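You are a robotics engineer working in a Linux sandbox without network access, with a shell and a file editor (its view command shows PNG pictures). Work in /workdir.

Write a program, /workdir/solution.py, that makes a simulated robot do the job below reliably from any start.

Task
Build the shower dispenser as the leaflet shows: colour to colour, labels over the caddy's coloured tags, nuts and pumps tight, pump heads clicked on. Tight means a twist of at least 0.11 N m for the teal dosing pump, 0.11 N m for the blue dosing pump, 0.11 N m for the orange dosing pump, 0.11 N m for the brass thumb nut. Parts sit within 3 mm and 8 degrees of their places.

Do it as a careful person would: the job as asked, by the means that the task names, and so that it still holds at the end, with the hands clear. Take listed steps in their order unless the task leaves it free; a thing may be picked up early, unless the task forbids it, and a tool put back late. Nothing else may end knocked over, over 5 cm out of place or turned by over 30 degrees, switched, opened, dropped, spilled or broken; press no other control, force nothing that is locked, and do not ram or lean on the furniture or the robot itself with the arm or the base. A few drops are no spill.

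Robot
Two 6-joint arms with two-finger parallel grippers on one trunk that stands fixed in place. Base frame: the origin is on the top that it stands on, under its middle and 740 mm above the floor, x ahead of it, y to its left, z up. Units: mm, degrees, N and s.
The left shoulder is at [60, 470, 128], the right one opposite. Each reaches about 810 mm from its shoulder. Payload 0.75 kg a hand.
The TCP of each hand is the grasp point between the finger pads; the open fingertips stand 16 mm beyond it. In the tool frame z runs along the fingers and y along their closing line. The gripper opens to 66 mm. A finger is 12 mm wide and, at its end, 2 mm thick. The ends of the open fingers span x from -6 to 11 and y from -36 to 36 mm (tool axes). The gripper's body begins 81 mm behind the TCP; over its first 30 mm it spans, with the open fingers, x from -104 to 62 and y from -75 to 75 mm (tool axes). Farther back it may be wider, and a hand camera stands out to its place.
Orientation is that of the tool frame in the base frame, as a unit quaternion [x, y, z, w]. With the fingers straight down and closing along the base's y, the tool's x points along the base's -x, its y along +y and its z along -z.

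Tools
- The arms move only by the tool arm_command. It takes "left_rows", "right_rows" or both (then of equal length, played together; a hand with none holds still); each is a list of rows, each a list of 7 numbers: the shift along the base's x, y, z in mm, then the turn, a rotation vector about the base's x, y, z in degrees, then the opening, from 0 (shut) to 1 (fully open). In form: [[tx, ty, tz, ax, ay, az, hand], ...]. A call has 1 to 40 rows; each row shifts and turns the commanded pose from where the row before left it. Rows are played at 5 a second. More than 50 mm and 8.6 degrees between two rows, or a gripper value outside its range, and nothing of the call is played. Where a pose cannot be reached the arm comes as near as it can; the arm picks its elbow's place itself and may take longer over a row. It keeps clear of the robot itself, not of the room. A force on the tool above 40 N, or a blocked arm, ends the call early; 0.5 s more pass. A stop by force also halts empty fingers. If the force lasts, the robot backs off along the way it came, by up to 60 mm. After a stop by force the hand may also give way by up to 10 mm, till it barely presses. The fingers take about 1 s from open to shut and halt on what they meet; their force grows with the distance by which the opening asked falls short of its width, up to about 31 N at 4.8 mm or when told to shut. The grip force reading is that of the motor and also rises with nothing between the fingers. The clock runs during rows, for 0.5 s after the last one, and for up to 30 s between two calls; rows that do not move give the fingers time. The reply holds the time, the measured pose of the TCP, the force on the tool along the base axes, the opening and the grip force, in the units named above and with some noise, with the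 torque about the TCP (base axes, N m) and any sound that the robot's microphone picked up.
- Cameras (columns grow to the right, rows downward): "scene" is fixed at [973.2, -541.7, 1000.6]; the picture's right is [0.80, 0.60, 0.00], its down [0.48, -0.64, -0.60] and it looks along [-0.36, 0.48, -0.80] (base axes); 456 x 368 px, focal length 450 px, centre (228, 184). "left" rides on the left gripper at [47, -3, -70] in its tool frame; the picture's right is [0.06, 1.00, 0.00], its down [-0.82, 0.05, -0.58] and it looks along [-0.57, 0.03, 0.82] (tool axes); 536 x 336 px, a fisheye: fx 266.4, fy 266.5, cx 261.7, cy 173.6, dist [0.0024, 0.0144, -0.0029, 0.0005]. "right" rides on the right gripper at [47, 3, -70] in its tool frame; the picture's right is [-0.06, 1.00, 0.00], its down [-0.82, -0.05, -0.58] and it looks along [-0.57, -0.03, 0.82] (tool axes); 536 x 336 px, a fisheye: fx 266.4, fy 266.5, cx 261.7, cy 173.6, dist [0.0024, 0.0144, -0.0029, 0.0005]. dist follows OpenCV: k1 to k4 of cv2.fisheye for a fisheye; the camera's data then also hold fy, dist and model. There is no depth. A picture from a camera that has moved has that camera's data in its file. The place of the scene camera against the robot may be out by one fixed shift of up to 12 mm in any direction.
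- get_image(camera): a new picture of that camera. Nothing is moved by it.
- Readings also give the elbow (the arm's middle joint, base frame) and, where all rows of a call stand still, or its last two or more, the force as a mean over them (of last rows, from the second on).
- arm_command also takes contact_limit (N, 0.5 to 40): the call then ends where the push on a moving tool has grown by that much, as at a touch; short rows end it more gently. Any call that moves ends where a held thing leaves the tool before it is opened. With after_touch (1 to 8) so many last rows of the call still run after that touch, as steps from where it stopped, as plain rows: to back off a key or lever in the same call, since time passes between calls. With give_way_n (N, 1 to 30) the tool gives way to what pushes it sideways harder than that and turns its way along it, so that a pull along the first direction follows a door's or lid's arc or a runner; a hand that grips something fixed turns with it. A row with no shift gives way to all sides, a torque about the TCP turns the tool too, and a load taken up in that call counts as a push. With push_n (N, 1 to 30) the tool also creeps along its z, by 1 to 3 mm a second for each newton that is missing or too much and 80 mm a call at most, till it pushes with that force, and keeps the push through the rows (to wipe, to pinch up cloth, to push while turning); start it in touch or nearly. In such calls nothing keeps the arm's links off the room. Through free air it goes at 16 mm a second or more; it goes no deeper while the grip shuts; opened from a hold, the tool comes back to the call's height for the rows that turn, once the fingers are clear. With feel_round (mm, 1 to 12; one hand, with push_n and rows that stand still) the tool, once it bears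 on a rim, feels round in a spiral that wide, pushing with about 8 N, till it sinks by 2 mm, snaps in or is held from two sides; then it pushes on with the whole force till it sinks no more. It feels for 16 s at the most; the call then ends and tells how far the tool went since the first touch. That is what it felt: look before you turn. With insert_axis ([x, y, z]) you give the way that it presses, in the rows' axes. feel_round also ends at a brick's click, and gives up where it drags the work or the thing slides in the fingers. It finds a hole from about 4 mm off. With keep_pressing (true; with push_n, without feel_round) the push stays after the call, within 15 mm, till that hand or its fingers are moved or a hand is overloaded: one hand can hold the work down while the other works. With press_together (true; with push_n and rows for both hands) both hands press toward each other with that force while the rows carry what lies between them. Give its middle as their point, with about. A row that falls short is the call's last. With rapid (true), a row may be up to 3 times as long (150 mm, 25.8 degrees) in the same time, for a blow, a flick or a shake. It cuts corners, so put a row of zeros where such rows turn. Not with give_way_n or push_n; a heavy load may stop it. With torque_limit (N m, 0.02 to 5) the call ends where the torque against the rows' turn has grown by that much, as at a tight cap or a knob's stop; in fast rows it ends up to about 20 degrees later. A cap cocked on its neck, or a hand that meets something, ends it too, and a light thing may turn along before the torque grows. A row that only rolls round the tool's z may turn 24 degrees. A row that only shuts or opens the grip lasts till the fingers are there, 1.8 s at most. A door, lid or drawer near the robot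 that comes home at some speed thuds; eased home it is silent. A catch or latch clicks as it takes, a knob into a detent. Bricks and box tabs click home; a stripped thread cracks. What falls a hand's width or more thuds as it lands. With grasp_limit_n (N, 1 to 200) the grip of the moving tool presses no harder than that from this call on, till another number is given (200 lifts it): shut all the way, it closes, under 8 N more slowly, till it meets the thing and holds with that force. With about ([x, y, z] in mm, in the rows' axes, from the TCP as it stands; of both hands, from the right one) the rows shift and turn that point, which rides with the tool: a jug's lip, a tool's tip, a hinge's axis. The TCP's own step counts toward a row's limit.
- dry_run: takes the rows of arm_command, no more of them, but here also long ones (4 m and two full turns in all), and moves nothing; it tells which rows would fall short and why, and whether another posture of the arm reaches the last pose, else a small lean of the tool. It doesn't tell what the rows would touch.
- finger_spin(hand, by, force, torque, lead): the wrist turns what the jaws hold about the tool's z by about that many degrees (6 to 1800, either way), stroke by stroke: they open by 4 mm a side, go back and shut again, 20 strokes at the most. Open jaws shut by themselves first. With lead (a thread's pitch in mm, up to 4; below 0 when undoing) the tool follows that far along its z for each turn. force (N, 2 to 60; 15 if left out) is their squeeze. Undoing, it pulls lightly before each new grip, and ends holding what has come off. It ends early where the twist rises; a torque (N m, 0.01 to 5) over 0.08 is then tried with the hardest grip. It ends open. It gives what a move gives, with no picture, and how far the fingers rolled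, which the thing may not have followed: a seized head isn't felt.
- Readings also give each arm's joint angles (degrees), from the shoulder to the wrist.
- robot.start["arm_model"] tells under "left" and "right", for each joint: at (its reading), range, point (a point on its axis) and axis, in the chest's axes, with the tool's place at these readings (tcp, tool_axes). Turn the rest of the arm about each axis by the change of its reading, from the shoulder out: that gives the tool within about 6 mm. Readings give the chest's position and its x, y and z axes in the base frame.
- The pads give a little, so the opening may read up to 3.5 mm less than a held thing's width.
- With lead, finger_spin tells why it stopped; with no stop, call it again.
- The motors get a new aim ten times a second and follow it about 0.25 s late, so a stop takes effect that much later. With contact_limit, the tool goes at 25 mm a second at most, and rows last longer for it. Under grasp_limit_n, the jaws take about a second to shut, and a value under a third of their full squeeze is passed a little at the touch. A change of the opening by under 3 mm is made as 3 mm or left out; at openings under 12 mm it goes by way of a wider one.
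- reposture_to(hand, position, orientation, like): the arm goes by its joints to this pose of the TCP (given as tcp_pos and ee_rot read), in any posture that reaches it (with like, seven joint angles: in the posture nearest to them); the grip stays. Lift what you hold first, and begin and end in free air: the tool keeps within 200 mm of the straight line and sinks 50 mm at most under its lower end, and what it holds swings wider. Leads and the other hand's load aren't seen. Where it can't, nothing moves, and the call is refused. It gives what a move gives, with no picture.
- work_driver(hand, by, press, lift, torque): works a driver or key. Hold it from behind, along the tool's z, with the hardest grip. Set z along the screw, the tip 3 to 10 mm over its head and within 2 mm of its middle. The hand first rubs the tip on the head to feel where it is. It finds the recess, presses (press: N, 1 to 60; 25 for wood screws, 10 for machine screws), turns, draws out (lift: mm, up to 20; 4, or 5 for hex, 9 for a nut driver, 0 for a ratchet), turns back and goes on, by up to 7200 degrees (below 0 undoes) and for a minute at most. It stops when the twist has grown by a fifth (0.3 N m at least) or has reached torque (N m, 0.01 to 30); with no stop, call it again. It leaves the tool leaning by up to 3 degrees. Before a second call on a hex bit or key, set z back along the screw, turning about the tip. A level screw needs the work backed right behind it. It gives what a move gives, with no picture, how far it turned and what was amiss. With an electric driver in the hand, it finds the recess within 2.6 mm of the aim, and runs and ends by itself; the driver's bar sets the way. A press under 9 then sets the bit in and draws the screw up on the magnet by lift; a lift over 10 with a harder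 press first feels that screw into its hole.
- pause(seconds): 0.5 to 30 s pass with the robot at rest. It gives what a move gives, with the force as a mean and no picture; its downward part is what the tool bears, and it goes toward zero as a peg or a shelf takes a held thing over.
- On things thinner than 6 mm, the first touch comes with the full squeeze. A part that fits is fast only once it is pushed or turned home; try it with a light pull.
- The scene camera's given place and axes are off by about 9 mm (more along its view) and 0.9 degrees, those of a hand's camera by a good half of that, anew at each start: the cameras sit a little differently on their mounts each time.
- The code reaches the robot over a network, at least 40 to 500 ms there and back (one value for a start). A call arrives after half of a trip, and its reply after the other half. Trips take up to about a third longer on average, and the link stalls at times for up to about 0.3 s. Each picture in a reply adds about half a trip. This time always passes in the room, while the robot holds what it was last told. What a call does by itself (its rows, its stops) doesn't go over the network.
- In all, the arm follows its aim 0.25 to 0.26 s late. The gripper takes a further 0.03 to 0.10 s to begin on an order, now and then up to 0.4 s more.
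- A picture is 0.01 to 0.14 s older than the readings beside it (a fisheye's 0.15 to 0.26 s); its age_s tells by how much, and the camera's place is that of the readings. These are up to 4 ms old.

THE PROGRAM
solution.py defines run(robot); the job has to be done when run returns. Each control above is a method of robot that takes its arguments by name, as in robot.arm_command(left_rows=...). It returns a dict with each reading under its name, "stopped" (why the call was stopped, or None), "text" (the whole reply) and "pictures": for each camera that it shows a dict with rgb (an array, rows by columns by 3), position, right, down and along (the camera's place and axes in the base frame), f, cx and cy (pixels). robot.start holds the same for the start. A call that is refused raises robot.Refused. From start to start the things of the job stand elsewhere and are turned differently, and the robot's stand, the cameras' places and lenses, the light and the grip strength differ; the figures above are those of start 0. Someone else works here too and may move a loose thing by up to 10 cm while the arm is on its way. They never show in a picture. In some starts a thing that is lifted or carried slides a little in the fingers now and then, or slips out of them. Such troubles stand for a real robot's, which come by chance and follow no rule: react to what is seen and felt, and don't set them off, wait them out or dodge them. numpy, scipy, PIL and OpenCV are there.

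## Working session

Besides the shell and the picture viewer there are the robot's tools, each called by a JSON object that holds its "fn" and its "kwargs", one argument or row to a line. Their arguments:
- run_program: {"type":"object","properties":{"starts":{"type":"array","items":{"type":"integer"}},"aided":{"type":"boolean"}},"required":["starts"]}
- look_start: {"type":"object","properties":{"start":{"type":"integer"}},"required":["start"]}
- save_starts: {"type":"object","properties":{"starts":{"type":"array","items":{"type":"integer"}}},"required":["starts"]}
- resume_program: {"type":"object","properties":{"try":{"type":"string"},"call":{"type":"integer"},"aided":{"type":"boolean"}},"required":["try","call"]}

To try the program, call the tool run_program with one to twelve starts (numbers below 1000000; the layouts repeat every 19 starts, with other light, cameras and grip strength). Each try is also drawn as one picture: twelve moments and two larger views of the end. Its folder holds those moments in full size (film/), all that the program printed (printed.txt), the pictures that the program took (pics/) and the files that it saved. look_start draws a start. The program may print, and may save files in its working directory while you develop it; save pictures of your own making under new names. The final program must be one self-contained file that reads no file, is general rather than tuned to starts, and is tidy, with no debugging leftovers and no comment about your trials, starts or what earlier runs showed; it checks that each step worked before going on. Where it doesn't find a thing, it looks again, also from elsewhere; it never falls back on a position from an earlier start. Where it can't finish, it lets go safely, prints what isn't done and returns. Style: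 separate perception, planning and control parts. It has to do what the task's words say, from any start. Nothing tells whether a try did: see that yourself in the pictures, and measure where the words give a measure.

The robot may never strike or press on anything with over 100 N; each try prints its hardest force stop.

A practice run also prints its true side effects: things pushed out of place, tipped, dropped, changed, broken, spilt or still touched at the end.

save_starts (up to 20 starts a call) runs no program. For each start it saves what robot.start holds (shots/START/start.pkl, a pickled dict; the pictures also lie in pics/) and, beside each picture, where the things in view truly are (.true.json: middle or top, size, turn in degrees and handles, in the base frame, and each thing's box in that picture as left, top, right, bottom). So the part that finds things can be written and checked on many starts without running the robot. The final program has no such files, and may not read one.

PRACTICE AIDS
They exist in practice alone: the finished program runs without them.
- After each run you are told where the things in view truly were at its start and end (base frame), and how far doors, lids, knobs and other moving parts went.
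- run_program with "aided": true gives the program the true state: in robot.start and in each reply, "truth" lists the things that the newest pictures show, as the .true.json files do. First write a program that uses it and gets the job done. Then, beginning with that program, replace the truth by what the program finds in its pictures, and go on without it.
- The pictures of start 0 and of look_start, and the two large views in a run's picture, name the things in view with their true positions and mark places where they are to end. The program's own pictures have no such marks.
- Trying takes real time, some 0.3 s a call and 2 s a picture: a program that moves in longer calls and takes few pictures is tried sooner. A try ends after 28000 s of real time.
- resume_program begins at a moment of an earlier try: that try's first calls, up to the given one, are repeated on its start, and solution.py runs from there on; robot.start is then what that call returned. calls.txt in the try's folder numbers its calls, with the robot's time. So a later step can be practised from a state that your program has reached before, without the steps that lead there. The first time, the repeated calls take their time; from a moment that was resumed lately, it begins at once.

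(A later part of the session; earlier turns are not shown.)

```bash
cd /workdir/dev && sed -n 1,420p job.py
```

```text
from control import *
# ======================================================================================
# The job: getting about and finding things
# ======================================================================================

CADDY_LOOKS = ((20, 0, 0), (30, 22, 75), (25, -22, -75), (45, 0, -150), (30, 8, 140))
AREA_LOOKS = {"left": (((640, 170), (15, 0, 100)), ((430, 190), (0, 0, 30)), ((400, 430), (5, 0, -130)),
                       ((470, 330), (20, 10, 150)), ((620, 440), (10, 0, 0)), ((580, 300), (5, -10, -60))),
              "right": (((560, -290), (15, 15, 90)), ((470, -300), (5, -20, -60)), ((510, -410), (0, 0, 0)))}
# Where the search for a large thing begins, and how far round that it goes.
FIRST_SEARCH = {CADDY: ([(470, 0)], 160), LEAFLET: ([(190, -80), (190, 80)], 100), PARTS_TRAY: ([(510, 320)], 130),
                BOTTLE_TRAY: ([(510, -320)], 130), BAR: ([(510, -400)], 110)}
WIDE_SEARCH = ([(x, y) for x in (380, 580) for y in range(-500, 501, 200)], 120)
PARKED = np.array([0.0, -24.0, 98.0, 0.0, 88.0, 0.0])
SAFE_HEIGHT, UNKNOWN_HEIGHT = 330.0, 135.0


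def sits_at(part, local, seat):
    """Whether a part is on its seat, with that pose in the caddy's frame. A head may be anywhere on its way down its
    stem, and is righted as it is pressed home."""
    height, tilt = (9, 12) if part.kind is HEAD else (5, 6)
    return length((local[:3, 3] - seat) / (5, 5, height)) < 1 and angle_between(local[:3, 2], Z) < tilt


class Scout:
    """Takes the hands' cameras to where they are needed."""

    def __init__(self, robot):
        self.robot, self.world = robot, World()
        self.arms = [Arm(robot, side) for side in SIDES]
        self.eyes = Eyes(robot, self.world, self.arms)
        self.views, self.sweeps = [], 0

    def park(self, *arms, table=0.0):
        for arm in arms:
            if np.abs(arm.q - PARKED).max() > 5:
                arm.follow(route(arm, Room(self.world.placed(arm.load), table), PARKED))
                self.carried(arm)

    def carried(self, arm):
        arm.strain = np.zeros(6)
        if arm.load:
            arm.load.T = arm.tool() @ arm.grip

    def travel(self, arm, goal, table=0.0):
        """Takes an arm to these joint angles, once the other one is out of the way."""
        if goal is None:
            raise Setback(f"the {arm.side} arm cannot reach that far")
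        self.park(*[other for other in self.arms if other is not arm], table=table)
        arm.follow(route(arm, Room(self.world.placed(arm.load), table), goal))
        self.carried(arm)
        miss = step_between(arm.tool(), arm.model.tool(goal))
        if length(miss[:3]) > 20 or length(miss[3:]) > 5:
            raise Setback(f"the {arm.side} arm did not arrive")

    def look(self, arm, target, distance, posture):
        """A picture, if it can be had, from high enough to clear whatever has not been seen yet."""
        goal = viewpoint(arm, Room(self.world.placed(), UNKNOWN_HEIGHT), np.asarray(target, float), distance, *posture)
        if goal is None or arm.load:
            return []
        arm.opening = FULL_OPENING
        self.travel(arm, goal, UNKNOWN_HEIGHT)
        return [self.eyes.take(arm)]

    def look_from(self, subject, target, direction, distance=200, arms=None):
        stand = vantage([arm for arm in arms or self.arms if not arm.load], self.world, subject, target, direction, distance)
        if stand is None:
            return []
        if stand[0].tool()[2, 3] > SAFE_HEIGHT - 50:
            stand[0].opening = FULL_OPENING
        self.travel(*stand)
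        return [self.eyes.take(stand[0])]

    def rise_and_park(self):
        """Takes both hands aside, high over everything, before anything has been seen."""
        for arm in self.arms:
            raised = arm.q.copy()
            while fk(arm.side, raised)[2, 3] < SAFE_HEIGHT:
                raised[1] -= 1
            arm.follow([raised, PARKED])

    def search(self, things, views, wide=False):
        """Finds things in pictures: the large ones by their outlines, the others by their colours."""
        for thing in (thing for thing in things if thing.kind in FIRST_SEARCH and thing.kind is not BAR):
            self.eyes.find([thing], views, *(WIDE_SEARCH if wide else FIRST_SEARCH[thing.kind]))
        self.eyes.find([thing for thing in things if thing.kind is BOTTLE], views)
        if self.world.bar in things:
            self.eyes.find([self.world.bar], views, *(WIDE_SEARCH if wide else FIRST_SEARCH[BAR]))
        self.eyes.find([thing for thing in things if thing.kind in (PUMP, HEAD, NUT)], views)

    def survey(self):
        """Looks over the whole table, calibrates arms and cameras on what it sees, and finds everything."""
        world, eyes = self.world, self.eyes
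        self.rise_and_park()
        views = [eyes.take()]
        self.search([world.caddy], views)
        if world.caddy.T is None:
            self.search([world.caddy], views + self.look_everywhere(), wide=True)
        if world.caddy.T is None:
            raise Setback("the caddy cannot be found")
        for arm in self.arms:
            for posture in CADDY_LOOKS:
                views += self.look(arm, world.caddy.heart(), 240, posture)
            for place, posture in AREA_LOOKS[arm.side]:
                views += self.look(arm, (*place, 20), 300, posture)
        eyes.learn_fingers(views)
        if not eyes.learn_arms(views):
            raise Setback("the caddy does not show well enough to calibrate the arms on it")
        rest = [world.leaflet] + world.trays + world.parts
        self.search(rest, views)
        note("surveyed", [(t.name, round(t.proof, 2)) for t in [world.caddy] + rest if t.proof < 0.4])  #D
        if any(thing.T is None for thing in rest):
            views += self.look_everywhere()
            self.search([thing for thing in rest if thing.T is None], views, wide=True)
        eyes.learn_from_parts(views)
        for arm in self.arms if world.leaflet.T is not None else ():
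            arm.beside = Room([(world.leaflet.shape, world.leaflet.T)])
        self.views = views

    def look_round(self, point):
        """Pictures of the table round a point, by the fixed camera and the nearest free hand."""
        self.park(*self.arms)
        arm = min(self.arms, key=lambda arm: length(point - SHOULDER[arm.side]) + 1000 * bool(arm.load))
        views = [self.eyes.take()]
        for posture in ((5, 0, 0), (25, 20, 80), (15, -20, -80)):
            views += self.look(arm, (point[0], point[1], 20), 300, posture)
        return views

    def look_everywhere(self):
        """Pictures of the whole table, each time from other sides."""
        self.park(*self.arms)
        self.sweeps += 1
        return [view for arm in self.arms for place, (outward, sideways, roll) in AREA_LOOKS[arm.side] + (((450, 0), (20, 0, 0)),)
                for view in self.look(arm, (*place, 20), 300, (outward, sideways, wrap(roll + 110 * self.sweeps, 300)))]

    def relocate(self, part):
        """Looks for a part that is not where it was: first round that place, then all over the table."""
        last = None if part.T is None else part.heart()
        part.T, part.seat, part.label_read, views = None, None, False, []
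        for wide in (False, True)[last is None:]:
            views += self.look_everywhere() if wide else self.look_round(last)
            self.eyes.check_caddy(views)
            if part.kind is BAR and not wide:
                self.eyes.find([part], views, [last], 120)
            else:
                self.search([part], views, wide)
            note("relocate", part.name, wide, part.proof, part.T is not None and part.heart(), part.T is not None and part.T[:3, 2], tru(self, part))  #D
            if part.proof > (0.25 if wide else 0.36):
                self.views = views
                return
        part.T = None
        raise Setback(f"the {part.name} cannot be found")

    def follow_caddy(self, views):
        """Finds the caddy in these pictures or, failing that, in new ones."""
        if not self.eyes.check_caddy(views, (8, 30)):
            note("caddy lost", self.eyes.proof)  #D
            self.find_caddy()

    def find_caddy(self):
        if not self.eyes.check_caddy(self.look_round(self.world.caddy.heart()), (8, 50, 120)):
            raise Setback("the caddy cannot be found")

    def read_label(self, bottle):
        if bottle.T is None:
            self.relocate(bottle)
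        for k in range(6):
            doubtful = self.eyes.read_label(bottle, self.views)
            if not doubtful:
                bottle.label_read = True
                return
            T = doubtful[k % len(doubtful)]
            self.views += self.look_from(bottle, apply(T, LABEL), unit(0.7 * Z - T[:3, 1]))
        raise Setback(f"the label of the {bottle.name} cannot be made out", bottle)

    def read_tags(self):
        caddy, views = self.world.caddy, []
        for turn in (35, -35, 215, 145, 0, 180):
            front = np.sign(caddy.T[0, 1]) * rz(turn) @ caddy.T[:3, 1]
            tag = apply(caddy.T, TAG * (1, -np.sign(front @ caddy.T[:3, 1]), 1))
            views += self.look_from(caddy, tag, unit(front + 0.8 * Z), 220)
            self.follow_caddy(views[-1:] or [self.eyes.take()])
            self.eyes.read_tags(views)
            if self.world.socket:
                note("tags", self.world.socket, len(views))  #D
                return
        raise Setback("the caddy's tags cannot be made out")

    def look_from_front(self, part, target, turn, arms=None):
        return self.look_from(part, target, unit(0.9 * Z - rz(turn) @ self.world.caddy.T[:3, 1]), 190, arms)

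    def measure(self, part, seat, views):
        """The pose in the caddy's frame that these views show for a part near a seat; None if it is not there."""
        self.eyes.anchor(views)
        part.T = self.world.caddy.T @ pose(p=seat)
        T = self.eyes.measure(part, views)
        note("measured", part.name, T is not None and untwist(inv(self.world.caddy.T) @ T), self.eyes.proof)  #D
        return None if T is None else inv(self.world.caddy.T) @ T

    def inspect(self, part, arm):
        """Makes sure that a part sits at its seat, as seen from where the arm is or, in doubt, from the sides."""
        world, seat, views = self.world, part.seat, []
        for turn in (None, 40, -40):
            new = [self.eyes.take(arm)] if turn is None else self.look_from_front(part, part.heart(), turn)
            views, part.seat = views + new, None
            caddy_shows = bool(new) and self.eyes.check_caddy(new, (8,) if turn is None else (8, 30))
            world.seat(part, seat)
            there = (caddy_shows or turn is None) and self.eyes.check_fitted(part, new)
            local = inv(world.caddy.T) @ part.T
            note("inspect", part.name, len(views), there, local[:3, 3], azimuth(local[:, 0]), self.eyes.proof, tru(self, part))  #D
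            if there and sits_at(part, local, seat):
                break
        else:
            part.seat = None
            local = self.measure(part, seat, views)
        if part.fast or local is not None and sits_at(part, local, seat):
            part.swivel = 0.0 if local is None else azimuth(local[:, 0])
            world.seat(part, seat)
        elif local is None:
            raise Setback(f"the {part.name} is not on the caddy", part)
        else:
            part.T = world.caddy.T @ local
            raise Setback(f"the {part.name} sits askew")

    def check_label(self, bottle):
        """Sees from the front that a bottle in the caddy does not show a plain face there."""
        views = self.look_from_front(bottle, apply(bottle.T, LABEL), 0)
        if views and self.eyes.check_caddy(views):
            evidence = self.eyes.label_evidence(bottle, bottle.T, views)
            note("label", evidence)  #D
            if evidence < -1:
                bottle.seat, bottle.label_read, self.views = None, False, views
                raise Setback(f"the label of the {bottle.name} is not over its tag")

    def gauge(self, part, target, turn):
        """The pose in the caddy's frame that two pictures from the front show for a fitted part; None if they do not."""
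        seat, views = part.seat, [view for side in (1, -1) for view in self.look_from_front(part, target, side * turn)]
        part.seat = None
        local = self.measure(part, seat, views) if views and self.eyes.check_caddy(views) else None
        self.world.seat(part, seat)
        return local

    def check_bar(self, bar):
        """Sees that neither end of the bar has stayed on top of its stud."""
        local = self.gauge(bar, bar.heart() - 30 * Z, 20)
        if local is not None and max(apply(local, x * X)[2] for x in STUDS) > BAR_SEAT + 9:
            bar.T, bar.seat = self.world.caddy.T @ local, None
            raise Setback(f"the {bar.name} is not down")

    def check_head(self, head):
        """Sees that a head is not perched to one side on top of its stem. Tells whether it is seen to be home."""
        local, mount = self.gauge(head, head.heart(), 40), MOUNTS[HEAD]
        if local is None:
            return False
        if not sits_at(head, local, head.seat) or local[2, 3] + length(local[:2, 3] - head.seat[:2]) > mount.loose + 4:
            head.T, head.seat = self.world.caddy.T @ local, None
            raise Setback(f"the {head.name} sits askew")
        return local[2, 3] < mount.home + 2


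# ======================================================================================
# The job: handling things
# ======================================================================================

# How a part lay in the fingers when it was gripped, whether it stood upright then, and the fingers' width.
Taken = collections.namedtuple("Taken", "grip level width")
# An opening that a part has to pass on its way down. Heights count from where the part is let go: that of the mouth
# and, for each stage of going in, the one to aim for and the one that shows that the part has got there. The tips are
# the part's leading points; stir and swing help it in where it catches.
Gate = collections.namedtuple("Gate", "mouth stages tips stir swing")
# How a part goes on: its heights on the caddy when let go and when home, the rise from which it is let down, and the gates.
Mount = collections.namedtuple("Mount", "loose home rise gates")
MOUNTS = {
    BOTTLE: Mount(SOCKET_FLOOR, SOCKET_FLOOR, 40, [Gate(19.3, ((10, 15.5), (-4, 4)), [0 * Z], 4.5, 2)]),
    BAR: Mount(BAR_SEAT, BAR_SEAT, 40, [Gate(20, ((9, 15.5), (-1, 9.5)), [x * X for x in SOCKETS[::2]], 4, 1.5)]),
    NUT: Mount(BAR_TOP + 6, BAR_TOP, 28, [Gate(6, ((-2.5, 3.0),), [0 * Z], 4.5, 0)]),
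    PUMP: Mount(123, 117, 110, [Gate(93.2, ((58, 78),), [-TUBE_LENGTH * Z], 0, 0), Gate(7, ((-1.5, 3.5),), [0 * Z], 3.2, 0)]),
    HEAD: Mount(153, 147, 26, [Gate(2.4, (), [0 * Z], 2.5, 0)])}
PITCH = {NUT: 1.0, PUMP: 3.0}
# How far the hand may brush past other things to take a part; the next one counts only if there is no way at all.
LEEWAYS = (0, 1.5, 3, 4.5, 6, 8)
# The twist (N m) that a screw has to resist, and the most that the wrist's own friction adds to its reading.
TIGHT, WRIST_FRICTION = 0.13, 0.15
MOST_SWIVEL = 5.0


class Fitter(Scout):
    """Takes things, and puts them on the caddy."""

    def close_on(self, part, hold, least):
        """Comes to a part, looks at it once more, and grips it. Returns its pose in the tool's frame."""
        arm, G = hold.arm, hold.grasp.G
        self.park(*[other for other in self.arms if other is not arm])
        arm.opening = hold.opening
        planned = part.T @ G
        self.travel(arm, arm.model.joints_for(backed(planned, STAND_OFF)))
        before = part.T  #D
        there = self.eyes.check(part, [self.eyes.take(arm)], least, 2.0 if part.kind is PUMP else 6.0)
        note("seen", part.name, arm.side, there, step_between(before, part.T), self.eyes.proof)  #D
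        if not there:
            raise Setback(f"the {part.name} is not where it was", part)
        T = part.T @ G
        if length(step_between(planned, T)[3:]) > 90:
            raise Setback(f"the {part.name} lies the other way round")
        if max(reach_cost(arm, backed(T, back)) for back in (0, 30)) == NEVER:
            T = pose(planned[:3, :3], T[:3, 3])
        arm.line(backed(T, 30))
        arm.strain = np.zeros(6)
        arm.line(T, touch=25)
        miss = length(T[:3, 3] - arm.tool()[:3, 3])
        note("arrived", step_between(T, arm.tool()))  #D
        if miss > 7:
            raise Setback(f"something is in the way of the fingers at the {part.name}", part)
        if miss > 3:
            arm.line(T, pace=8)
        across_it = T[:3, 1] * (T[:3, 1] @ (T[:3, 3] - arm.tool()[:3, 3]))
        arm.settle(pose(T[:3, :3], arm.tool()[:3, 3] + across_it), tolerance=1.0, rounds=0)
        # The closing fingers centre and align the part between them, and leave the rest of their miss as it is.
        grip = twist(untwist(inv(arm.tool()) @ part.T @ G) * (1, 0, 1, 0, 1, 0)) @ inv(G)
        arm.set_fingers(0)
        note("gripped", step_between(T, arm.tool()), arm.width, hold.grasp.width)  #D
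        if not max(hold.grasp.width - (3.4 if part.kind is NUT else 5), 1) < arm.width < hold.grasp.width + 3:
            arm.set_fingers(hold.opening)
            raise Setback(f"the fingers missed the {part.name}", part)
        return grip

    def grasp(self, part, hold, least):
        arm, grip = hold.arm, self.close_on(part, hold, least)
        arm.load, arm.grip, arm.taken = part, grip, Taken(grip, upright(part.T) and part.kind is not BAR, arm.width)
        part.seat, part.turned = None, 0.0
        part.needs_regrasp = part.kind in (NUT, HEAD) and upright(part.T) and angle_between(hold.grasp.G[:3, 2], -Z) > 42

    def pick(self, part, hold):
        self.grasp(part, hold, 0.18 if part.setbacks else 0.35 if part.proof > 0.5 else 0.25)
        T = hold.arm.tool()
        hold.arm.line(*[shifted(T, shift) for shift in hold.way_out])
        self.watch_load(hold.arm)

    def watch_load(self, arm, trust=1.0):
        """Sees how the load lies in the fingers now, and returns the picture."""
        part, view = arm.load, self.eyes.take(arm)
        if arm.width < 1:
            raise Setback(f"the {part.name} has slipped out of the fingers")
        before = arm.grip  #D
        seen = self.eyes.check_load(arm, view, trust)
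        part.needs_regrasp |= not seen and abs(arm.width - arm.taken.width) > 2
        change = np.r_[apply(arm.grip, arm.load.kind.heart) - apply(before, arm.load.kind.heart), untwist(arm.grip @ inv(before))[3:]]  #D
        if not seen or np.abs(change).max() > 2: note("load", seen, change, self.eyes.proof, arm.width)  #D
        return view

    def release(self, arm):
        """Opens the fingers as far as there is room, and draws them back."""
        part, width = arm.load, arm.width + 1.5
        arm.relax()
        part.T, arm.load = arm.tool() @ arm.grip, None
        arm.set_fingers(access(arm, Room(self.world.placed(part)), arm.tool(), width)[1] or width + 9)
        self.withdraw(arm)

    def withdraw(self, arm):
        """Draws the hand back along its fingers, as far as the arm can."""
        for back in (STAND_OFF, 40, 25, 12):
            if arm.reaches(backed(arm.tool(), back)):
                arm.line(backed(arm.tool(), back))
                break
        arm.strain = np.zeros(6)

    def drag_caddy(self, place):
        world, caddy = self.world, self.world.caddy
        _, plan = plan_transfer(world, caddy, holds(self.arms, world, caddy, 0), [place], 0)
        if plan is None:
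            raise Setback("there is no way to take hold of the caddy")
        arm = plan[0].arm
        self.grasp(caddy, plan[0], 0.3)
        for gain in (1.0, 0.45, 0.5, 0.6, 0.7):
            step = step_between(arm.tool() @ arm.grip, place) * (1, 1, 0, 0, 0, 1)
            note("drag", step)  #D
            if length(step) < 5:
                break
            arm.line(stepped(arm.tool() @ arm.grip, gain * step) @ inv(arm.grip), pace=8)
        self.release(arm)
        world.put_caddy(levelled(caddy.T))
        self.follow_caddy([self.eyes.take(arm)])
        note("caddy at", step_between(place, caddy.T), self.eyes.proof)  #D

    def put_down(self, arm):
        """Sets what a hand holds down on a free part of the table: so that it rests or, failing that, as it hangs."""
        part = arm.load
        lowest = max(apply(arm.grip, part.shape.points)[:, 2].max(), FINGERTIP[2] + 2)
        hanging = Rest(ry(180) @ arm.grip[:3, :3], lowest + 1 - apply(arm.grip, part.kind.heart)[2], 360, 1)
        for rest in part.kind.rests + [hanging]:
            places = free_places(self.world, part, rest, [])
            plan = places and plan_transfer(self.world, part, self.choices(part), places, SET_DOWN_RISE)[1]
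            if plan:
                return self.set_aside(part, *plan)
        raise Setback(f"there is no place to set the {part.name} down")

    def holder(self, part):
        return next((arm for arm in self.arms if arm.load is part), None)

    def lift_needed(self, part):
        """How far a part has to go straight up to come free of the caddy; None if it is not down on it."""
        mount, local = MOUNTS[part.kind], inv(self.world.caddy.T) @ part.T
        lift = mount.loose + mount.rise - local[2, 3]
        on_it = abs(local[0, 3]) < 130 and abs(local[1, 3]) < 15 and local[2, 2] > 0.9 and 10 < lift < mount.rise + 12
        return lift if on_it else None

    def choices(self, part):
        """The ways to take a part or, if it is held, the one in which it is."""
        arm = self.holder(part)
        if arm:
            return [(0, Hold(arm, Grasp(inv(arm.grip), arm.width + 1.5), 0, []))]
        found = (holds(self.arms, self.world, part, self.lift_needed(part), leeway=leeway) for leeway in LEEWAYS)
        return next(filter(None, found), [])

    def set_aside(self, part, hold, place):
        arm = hold.arm
        if arm.load is None:
            self.pick(part, hold)
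        self.travel(arm, arm.model.joints_for(shifted(place, SET_DOWN_RISE * Z) @ inv(arm.grip)))
        self.watch_load(arm)
```

```bash
cd /workdir/dev && cat things.py; cat devlib.py; cat m_d.py
```

```text
from shapes import *
# The caddy's frame has x along its length and the tags towards -y; labels and nozzles also face their part's -y.

COLOURS = ("teal", "blue", "orange")
SOCKETS, STUDS = (-66.7, 0.0, 66.7), (-118.9, 118.9)
SOCKET_WIDTH, SOCKET_FLOOR, SOCKET_TOP = 55.2, 8.0, 27.3
BAR_SEAT, BAR_TOP, STUD_TOP, NECK_TOP = 110.0, 116.0, 128.0, 130.0
TUBE_LENGTH, STEM_TOP, TRAY_FLOOR = 86.2, 38.4, 4.0
TAG, LABEL = np.array([0, -SOCKET_WIDTH / 2, 17.5]), np.array([0, -24, 55.0])


def caddy_shape(_):
    s, wall = Shape(5), 3.0
    s.prism(rectangle(265.8, 78.6), 0, SOCKET_FLOOR, "grey", foot=False)
    for x in SOCKETS:
        for sign in (-1, 1):
            out = sign * (SOCKET_WIDTH - wall) / 2
            s.prism(rectangle(SOCKET_WIDTH, wall, 0, (x, out)), SOCKET_FLOOR, SOCKET_TOP, None)
            s.prism(rectangle(wall, SOCKET_WIDTH, 0, (x + out, 0)), SOCKET_FLOOR, SOCKET_TOP, None)
        for size, sign in ((SOCKET_WIDTH, 1), (SOCKET_WIDTH - 2 * wall, -1)):
            corners = rectangle(size, size, 0, (x, 0))
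            for a, b in zip(corners, np.roll(corners, -1, 0)):
                face = sign * unit(np.cross(np.r_[b - a, 0], Z))
                s.edge(np.r_[a, SOCKET_TOP], np.r_[b, SOCKET_TOP], Z, face, "dark")
                s.edge(np.r_[a, SOCKET_FLOOR], np.r_[b, SOCKET_FLOOR], face, -Z, "dark")
    for x in STUDS:
        s.lathe([(5.55, SOCKET_FLOOR), (5.55, BAR_SEAT)], "metal", (x, 0), foot=False)
        s.lathe([(2.3, BAR_SEAT), (2.3, STUD_TOP)], "metal", (x, 0), foot=False)
    return s.done()


def bottle_shape(paint):
    s = Shape(4)
    s.loft([(rectangle(44.2, 44.2, 6.7), 0), (rectangle(48, 48, 8.6), 1.9), (rectangle(48, 48, 8.6), 96),
            (rectangle(42.4, 42.4, 8.6), 100)], paint, corner=8.6)
    s.lathe([(12, 100), (12, 122)], paint, foot=False)
    s.ring(at_height(circle(8.5), 122), Z, "dark")
    return s.done()


def bar_shape(paint):
    s = Shape(5)
    s.prism(rectangle(263.5, 44), 0, 6, None)
    s.ring(at_height(rectangle(263.5, 44), 6), Z, paint)
    for x in SOCKETS:
        s.ring(at_height(circle(13.8, (x, 0), 24), 6), Z, paint, hole=True)
    for x in STUDS:
        s.ring(at_height(circle(4, (x, 0), 12), 6), Z, paint, hole=True)
    return s.done()


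def nut_shape(paint):
    s = Shape(2.5)
    s.lathe([(11.4, 0), (12.8, 1.4), (12.8, 14.5), (11.3, 16)], paint)
    return s.done()


def pump_shape(paint):
    s = Shape(3)
    s.lathe([(16.2, 0), (16.2, 17.2), (14.8, 18.6)], paint)
    s.ring(at_height(circle(12.8)[::-1], 0), -Z, "dark")
    s.lathe([(5.9, 18.6), (5.9, 29.7)], "white", foot=False)
    s.lathe([(3.4, 29.7), (3.4, STEM_TOP)], "white", foot=False)
    s.lathe([(2.15, -20.9), (6.4, -16.6), (6.4, 0)], "white", foot=False, top=False)
    s.lathe([(2.15, -TUBE_LENGTH), (2.15, -20.9)], "white", top=False)
    return s.done()


def head_shape(paint):
    s = Shape(2.5)
    s.lathe([(11.5, 0), (11.5, 16.3), (9.8, 18)], paint)
    s.prism(rectangle(7.3, 22.7, 0, (0, -20.35)), 11.2, 15.7, paint)
    return s.done()


def tray_shape(depth, rack):
    s, width, rim = Shape(10), 237.0, 4.0
    s.prism(rectangle(width, depth, 10), 0, 12.7, "grey", solid=False)
    s.prism(rectangle(width, depth), 0, TRAY_FLOOR, None)
    for sign in (-1, 1):
        s.prism(rectangle(width, rim, 0, (0, sign * (depth - rim) / 2)), 0, 13, None)
        s.prism(rectangle(rim, depth, 0, (sign * (width - rim) / 2, 0)), 0, 13, None)
        if rack:
            s.prism(rectangle(rim, 40, 0, (sign * 98, 95)), 0, 93, None)
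    if rack:
        s.prism(rectangle(200, 40, 0, (0, 95)), 93, 97, "grey")
    return s.done()


def leaflet_shape(_):
    s, width, foot, top = Shape(12), 427.0, np.array([-93.0, 0.0]), np.array([57.0, 266.0])
    board = np.array([(-width / 2, *foot), (width / 2, *foot), (width / 2, *top), (-width / 2, *top)])
    face = unit(np.cross(board[1] - board[0], board[2] - board[1]))
    for a, b, paint in zip(board, np.roll(board, -1, 0), ("grey", "grey", "white", "grey")):
        s.edge(a, b, face, unit(np.cross(b - a, face)), paint, drawn=True)
    for k in range(14):
        (y, z), back = foot + (top - foot) * k / 14, 100.0
        s.prism(rectangle(width, back - y, 0, (0, (back + y) / 2)), z, z + top[1] / 14, None)
    s.solids = s.solids[::3]
    return s.done()


PAD_MIDDLE, FINGERTIP = 2.0, np.array([3.5, 0, 16])
FINGER = np.array([
    # z, then from and to along x, then from and to along y, counted from the pad's face
    (15.4, -1.5, 8.6, 0, 1.6), (-25.6, -15.5, 16.7, 3, 20), (-45, -24, 29, 4, 33), (-81, -36, 29, 8, 50)])


@functools.lru_cache(None)
def finger_shape(opening):
    """The fingers in the tool's frame, with the edges that the hand's own camera sees against the room."""
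    s = Shape(3)
    for sign in (-1, 1):
        sections = [(rectangle(x1 - x0, y1 - y0, 0, ((x0 + x1) / 2, sign * (opening + y0 + y1) / 2)), z)
                    for z, x0, x1, y0, y1 in FINGER[::-1]]
        for pair in zip(sections, sections[1:]):
            s.loft(pair, None)
        for a, b, out in (((9, 2.3, 13.8), (16.3, 19.3, -24), 1), ((7.1, 0, 15.4), (0, 0, 15.4), -1),
                          ((-2.1, 0.15, 13.4), (-17.3, 3.74, -35.6), -1)):
            a, b = ((np.array(p) + Y * opening / 2) * (1, sign, 1) for p in (a, b))
            s.edge(a, b, -Z, out * sign * Y, "dark", drawn=True)
    return s.done()


# ======================================================================================
# The things of the job
# ======================================================================================


# A way to lie: the turn from upright, the height of the heart, the period of the outline's heading, and how likely it is.
Rest = collections.namedtuple("Rest", "turn height period odds")
# A way to take a thing: the tool's pose in its frame, its width there, the lowest place for the fingertips, and a cost.
Grip = collections.namedtuple("Grip", "G width lowest cost")
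UPRIGHT, LYING, ALL_ROUND = np.eye(3), ry(-90), range(0, 360, 15)
BESIDE_NOZZLE = [side + off for side in (90, 270) for off in range(-30, 31, 15)]
UNDER_RACK = range(-60, -34, 5)


def across(height, width, headings, lowest, cost=0, aside=0.0, leans=range(-150, 151, 10)):
    """Grips that close across a thing's axis, with these headings and leans of the tool."""
    return [Grip(pose(rz(heading) @ ry(180 + lean), (0, aside, height)) @ pose(p=-PAD_MIDDLE * X), width,
                 lowest if abs(lean) <= 90 else -NEVER, cost + min(abs(lean) / 25, 3) ** 2)
            for heading in headings for lean in leans]


def by_the_rim(height, width, radius, cost):
    """Grips that close along a thing's axis, with the fingertips that far from it."""
    return [Grip(pose(rz(heading) @ rx(side), height * Z) @ pose(p=-FINGERTIP - radius * Z), width, -NEVER, cost)
            for heading in range(0, 360, 4) for side in (90, -90)]


class Kind:
    """What the things of one sort share. The heart is the middle of the main body and bulk its radius; period is the
    turn about z after which a part serves equally well, 0 for a round one."""

    def __init__(self, build, heart, bulk, period, rests, grips=()):
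        self.build, self.heart, self.bulk, self.period = build, heart * Z, bulk, period
        self.rests, self.grips = [Rest(*rest) for rest in rests], grips


CADDY = Kind(caddy_shape, 20, 40, 180, [(UPRIGHT, 20, 180, 1)],
             [grip._replace(G=shifted(grip.G, x * X), cost=grip.cost + abs(x))
              for x in SOCKETS for grip in across(22, SOCKET_WIDTH, (0, 180), 11)])
LEAFLET = Kind(leaflet_shape, 130, 90, 360, [(UPRIGHT, 130, 360, 1)])
PARTS_TRAY = Kind(lambda _: tray_shape(266, True), 12, 90, 360, [(UPRIGHT, 12, 360, 1)])
BOTTLE_TRAY = Kind(lambda _: tray_shape(278, False), 12, 90, 180, [(UPRIGHT, 12, 180, 1)])
BOTTLE = Kind(bottle_shape, 55, 26, 360, [(UPRIGHT, 55, 90, 1), (LYING, 24, 360, 0.9)],
              across(115, 24, ALL_ROUND, 102.5) + across(84, 48, range(0, 360, 90), 60, 8))
BAR = Kind(bar_shape, 3, 22, 180, [(UPRIGHT, 3, 180, 0.9), (UPRIGHT, 15, 180, 1)],
           across(3, 44, (0, 180), -5) + across(13, 44, (0, 180), 0, 25))
NUT = Kind(nut_shape, 8, 12, 0, [(UPRIGHT, 8, 0, 1), (LYING, 12.8, 180, 0.8)],
           across(10, 25.6, ALL_ROUND, 2.5) + across(13, 25.6, ALL_ROUND, 2.5, 15, leans=UNDER_RACK))
PUMP = Kind(pump_shape, 9, 15, 0,
            [(ry(-88), 16.5, 360, 1)] + [(ry(tilt - 90), z, 360, 0.9) for tilt, z in ((14, 26), (20, 18), (-10, 17))],
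            across(9.5, 32.4, ALL_ROUND, -3) + by_the_rim(9.3, 18.6, 8.5, 20) + across(-11.5, 12.8, ALL_ROUND, -NEVER, 16)
            + across(32, 9, ALL_ROUND, -NEVER, 35) + across(-40, 4.3, ALL_ROUND, -NEVER, 30)
            + across(-72, 4.3, ALL_ROUND, -NEVER, 40))
HEAD = Kind(head_shape, 9, 11, 360,
            [(UPRIGHT, 9, 360, 1), (rx(180), 9, 360, 0.8)] + [(LYING @ rz(roll), 11.5, 360, 0.8) for roll in (-14, 90, 194)],
            across(11.5, 23, BESIDE_NOZZLE, 3) + across(13.5, 43.2, (0, 180), 3, 22, -10.1)
            + across(14, 23, BESIDE_NOZZLE + [48, 132, 228, 312], 3, 15, leans=UNDER_RACK)
            + across(5, 23, (90, 270), 3, 30, leans=range(120, 241, 10))
            + [grip._replace(G=pose(rz(turn)) @ grip.G) for turn in (-14, 14) for grip in across(16, 43, (0, 180), 3, 40, -10)])
PART_KINDS = (BOTTLE, BAR, NUT, PUMP, HEAD)


class Thing:
    """A thing and where it was last seen (T). Once it is fitted: where it sits in the caddy's frame (seat), how it is
    turned there (swivel), how far it has been screwed down (turned), and whether it is tight or has clicked on (fast)."""

    def __init__(self, name, kind, paint=None):
        self.name, self.kind, self.paint, self.shape = name, kind, paint, kind.build(paint)
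        self.T = self.seat = None
        self.proof, self.seen = 0.0, []
        self.label_read = self.fast = self.done = self.needs_regrasp = False
        self.swivel, self.turned, self.setbacks = 0.0, 0.0, 0

    def heart(self):
        return apply(self.T, self.kind.heart)


class World:
    def __init__(self):
        self.caddy, self.leaflet = Thing("caddy", CADDY), Thing("leaflet", LEAFLET)
        self.trays = [Thing("parts tray", PARTS_TRAY), Thing("bottle tray", BOTTLE_TRAY)]
        self.bottles = [Thing(f"{c} bottle", BOTTLE, c) for c in COLOURS]
        self.bar = Thing("locking bar", BAR, "metal")
        self.nuts = [Thing(f"{which} nut", NUT, "brass") for which in ("first", "second")]
        self.pumps = [Thing(f"{c} pump", PUMP, c) for c in COLOURS]
        self.heads = [Thing(f"{c} pump head", HEAD, c) for c in COLOURS]
        self.parts = self.bottles + [self.bar] + self.pumps + self.heads + self.nuts
        self.socket = {}

    def things(self, *without):
        every = [self.caddy, self.leaflet] + self.trays + self.parts
        return [t for t in every if t.T is not None and t not in without]

    def placed(self, *without):
        return [(t.shape, t.T) for t in self.things(*without)]

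    def fitted(self):
        return [t for t in self.parts if t.seat is not None]

    def assembly(self):
        """The shape of the caddy with all that is fitted to it."""
        whole = Shape(5)
        whole.add(self.caddy.shape, np.zeros(3))
        for part in self.fitted():
            whole.add(part.shape, part.seat)
        return whole.done()

    def built_at(self, T):
        """The placed shapes of a caddy that stands at T with the bottles and the bar on it."""
        return [(self.caddy.shape, T), (self.bar.shape, T @ pose(p=BAR_SEAT * Z))] + [
            (bottle.shape, T @ pose(p=(x, 0, SOCKET_FLOOR))) for bottle, x in zip(self.bottles, SOCKETS)]

    def seat(self, part, seat):
        part.seat, part.T = np.array(seat, float), self.caddy.T @ pose(p=seat)

    def put_caddy(self, T):
        self.caddy.T = T
        for part in self.fitted():
            self.seat(part, part.seat)

    def floor(self, point):
        """The height of what lies under a point: the table, a tray, the caddy's base or the fitted bar."""
        surfaces = [(tray, TRAY_FLOOR) for tray in self.trays] + [(self.caddy, SOCKET_FLOOR)]
        surfaces += [(self.bar, BAR_TOP)] * bool(self.bar.seat is not None and point[2] > BAR_TOP)
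        return max([0.0] + [height for t, height in surfaces if t.T is not None
                            and np.all(np.abs(apply(inv(t.T), point)[:2]) < t.shape.boxes[0, 3:5])])

    def resting(self, kind, rest, point, heading):
        """The pose of a thing that lies in this way with its heart over the point."""
        floor = self.floor(np.r_[point, 0][:3]) if kind in PART_KINDS else 0.0
        return pose(rz(heading) @ rest.turn, (point[0], point[1], floor + rest.height)) @ pose(p=-kind.heart)

    def taken(self, point, margin):
        """Whether a point lies in a part that has been found."""
        return any(t.shape.holds(apply(inv(t.T), point), margin) for t in self.parts if t.T is not None)
import glob,pickle
def allcalls(d): return [c for f in sorted(glob.glob(f'/workdir/runs/{d}/calls*.pkl')) for c in pickle.load(open(f,'rb'))]
from job import *
from crop import load, crop, tile
from PIL import Image, ImageDraw
import pickle, time, glob
np.set_printoptions(precision=2,suppress=True,linewidth=200)
def overlay(view,items,box=None,sc=3,gamma=.8):
    """items: (shape, world pose)"""
    box=box or (0,0,view.width,view.height); items=[(s,inv(view.camera)@T) for s,T in items]
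    im=crop(view.rgb*(0.6+0.4*view.usable[...,None]),box,sc,False,gamma); d=ImageDraw.Draw(im)
    for k,(sh,T) in enumerate(items):
        idx,pix,nor=visible_edges(view,sh,T,[o for j,o in enumerate(items) if j!=k])
        if not len(idx): continue
        off,bel=edge_offsets(view,pix,nor,sh.paints[idx],.8)
        for p,o in zip((pix-box[:2]+.5)*sc,bel): d.rectangle([p[0]-.5,p[1]-.5,p[0]+.5,p[1]+.5],fill='magenta' if o>.4 else 'red')
    return im
def around(view,sh,T,m=10):
    p=view.pixels_of(apply(T,sh.points)); lo=np.clip(p.min(0)-m,0,[view.width-20,view.height-20]); hi=np.maximum(np.minimum(p.max(0)+m,[view.width,view.height]),lo+20)
    return (int(lo[0]),int(lo[1]),int(hi[0]),int(hi[1]))
def zoom(v,sh,T,w=330,h=260,extra=(),m=10):
    b=around(v,sh,T,m); return overlay(v,[(sh,T),*extra],b,min(w/(b[2]-b[0]),h/(b[3]-b[1]),6))
from truthlib import start_truth
class Stub: pass
def rundir(tag): return sorted(glob.glob(f'/workdir/runs/{tag}'))[0]
def load_views(d,upto=None):
    C=pickle.load(open(d+'/calls.pkl','rb')); r=Stub(); r.start=C[0][2]; j=Job(r); V=[]
    for name,kw,rep in C[1:upto]:
        if name=='get_image':
            V.append(j.eyes.view(rep['pictures'][kw['camera']],dict(zip(SIDES,j.arms)).get(kw['camera']))); V[-1].truth=rep.get('truth')
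        elif 'left_tcp_pos' in rep:
            for a in j.arms: a.read(rep)
    return j,V
NAMES={'caddy':'dispenser caddy','leaflet':'dispenser leaflet','parts tray':'pump parts tray','bottle tray':'pump bottle tray','locking bar':'locking bar','first nut':'brass thumb nut','second nut':'brass thumb nut'}
for c in COLOURS: NAMES.update({c+' bottle':c+' pump bottle',c+' pump':c+' dosing pump',c+' pump head':c+' pump head'})
def centre(th):
    k=th.kind; return apply(th.T,{PUMP:(0,0,-23.8),HEAD:(0,-10.3,9),BOTTLE:(0,0,61),BAR:(0,0,3),NUT:(0,0,8),CADDY:(0,0,64),LEAFLET:(0,0,133),PARTS_TRAY:(0,0,49),BOTTLE_TRAY:(0,0,8)}[k])
def error(th,truth):
    c=[t for t in truth if t['name']==NAMES[th.name]]
    if th.T is None or not c: return None
    t=min(c,key=lambda t:length(centre(th)-t['centre'])); per={PUMP:0,NUT:0,BOTTLE:90,BAR:180,BOTTLE_TRAY:180,CADDY:180}.get(th.kind,360)
    return np.r_[centre(th)-t['centre'],wrap(azimuth(th.T[:,0])-t['yaw'],per) if per else 0]
import spy
def replay(d,ck):
    """job restored at checkpoint ck=(run,n); returns j, {call number: view} for the run d that was resumed there"""
    C=allcalls(d); r=Stub(); r.start=C[0][2]
    j=spy.restore(r,pickle.load(open(f'/workdir/runs/{ck[0]}/ck_{ck[1]}.pkl','rb'))); V={}
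    base=int(open(f'/workdir/runs/{d}/calls.txt').read().split('\n')[-2].split()[0])-len(C)+1
    for n,(name,kw,rep) in enumerate(C):
        if n and name=='get_image':
            arm=dict(zip(SIDES,j.arms)).get(kw['camera']); v=V[n+base]=j.eyes.view(rep['pictures'][kw['camera']],arm); v.truth=rep.get('truth'); v.arm=arm; v.q=arm and arm.q.copy()
        elif 'left_tcp_pos' in rep:
            for a in j.arms: a.read(rep)
    return j,V
def raw(v,sc=1,box=None): return crop(v.rgb,box or (0,0,v.width,v.height),sc,False,.8)

def session(d):
    """calls of a whole run, and a function at(n) giving (job restored at the last checkpoint before n, view of picture n)"""
    C=allcalls(d); cks=sorted(int(f.split('_')[-1][:-4]) for f in glob.glob(f'/workdir/runs/{d}/ck_*'))
    S=pickle.load(open(f'/workdir/runs/{d}/snaps.pkl','rb')) if glob.glob(f'/workdir/runs/{d}/snaps.pkl') else {}
    def at(n,j=None):
        r=Stub(); r.start=C[0][2]
        j=j or spy.restore(r,pickle.loads(S[n]) if n in S else pickle.load(open(f'/workdir/runs/{d}/ck_{max(k for k in cks if k<=n)}.pkl','rb')))
        rep=[c[2] for c in C[:n] if 'left_tcp_pos' in c[2]][-1]
        for a in j.arms: a.read(rep)
        name,kw,rep=C[n]; assert name=='get_image',(n,name)
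        arm=dict(zip(SIDES,j.arms)).get(kw['camera']); v=j.eyes.view(rep['pictures'][kw['camera']],arm); v.truth=rep.get('truth'); v.arm=arm; v.n=n
        return j,v
    return C,at
def pics(C,a,b): return [(n,C[n][1]['camera']) for n in range(a,min(b+1,len(C))) if C[n][0]=='get_image']

class End(Exception): pass
class Playback:
    """answers calls with the recorded replies"""
    class Refused(Exception): pass
    def __init__(s,C): s.C=C; s.n=0; s.start=C[0][2]
    def __getattr__(s,name):
        if name.startswith('__'): raise AttributeError(name)
        def call(**kw):
            s.n+=1
            if s.n>=len(s.C) or s.C[s.n][0]!=name: raise End(s.n)
            return s.C[s.n][2]
        return call
def first_survey(run):
    """job and views as they are in the survey just before the search for the rest"""
    C=pickle.load(open(f'/workdir/runs/{run}/calls_00.pkl','rb')); r=Stub(); r.start=C[0][2]; j=Job(r); V=[]
    for name,kw,rep in C[1:46]:
        if name=='get_image': V.append(j.eyes.view(rep['pictures'][kw['camera']],dict(zip(SIDES,j.arms)).get(kw['camera']))); V[-1].truth=rep.get('truth')
        elif 'left_tcp_pos' in rep:
            for a in j.arms: a.read(rep)
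    j.search([j.world.caddy],V[:1]); j.eyes.learn_fingers(V); j.eyes.learn_arms(V)
    return j,V,(C[0][2].get('truth') or [])+[t for v in V for t in v.truth or []]
from spy import *
def tumble(j,part,spot,tilt,g,high):
    """drops a part, tilted"""
    ch=j.choices(part); j.pick(part,ch[0][1]); arm=j.holder(part); room=Room(j.world.placed(part))
    for k in range(4000):
        T=pose(rz(g.uniform(0,360))@ry(tilt)@rz(g.uniform(0,360)),(*spot,high+k/40))@pose(p=-part.kind.heart); tool=T@inv(arm.grip)
        if reach_cost(arm,tool)<12 and abs(tool[2,1])<.3 and room.arm_gap(arm.side,arm.model.rough_joints(tool),tool,66)>12: break
    j.travel(arm,arm.model.joints_for(tool)); arm.set_fingers(60); part.T,arm.load=T,None
    j.robot.pause(seconds=2); j.park(arm); note('DROPPED',part.name,T[:3,3],tru(j,part))
def fetch(j,part):
    if part.T is None: j.relocate(part)
    m=MOUNTS[part.kind]; arm,local=j.bring(part,(j.station(part),0,m.loose),m.rise); j.watch_load(arm)
    note('HELD',untwist(inv(j.world.caddy.T)@part.T),tru(j,part)); j.put_down(arm)
def run(robot):
    j=begin(robot); w=j.world; g=np.random.default_rng(int(robot.start['pictures']['scene']['rgb'].sum()))
    try:
        j.persist(lambda _: j.survey(), [w.caddy]); j.persist(j.read_label, w.bottles)
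        j.persist(lambda _: j.place_caddy(), [w.caddy]); j.persist(lambda _: j.read_tags(), [w.caddy])
        for part,spot,tilt,high,act in ((w.bottles[g.integers(3)],(490,-100),45,80,j.fit),(w.heads[0],(490,90),75,50,lambda p:fetch(j,p)),(w.nuts[1],(500,90),75,40,lambda p:fetch(j,p))):
            try:
                j.empty_hands(); tumble(j,part,spot,tilt,g,high); j.attempt(j.recover,part); j.persist(act,[part]); note('RESULT ok',part.name,tru(j,part))
            except Exception: note('RESULT failed',part.name,traceback.format_exc()[-300:])
        j.finish()
    finally: j.robot.save()
```

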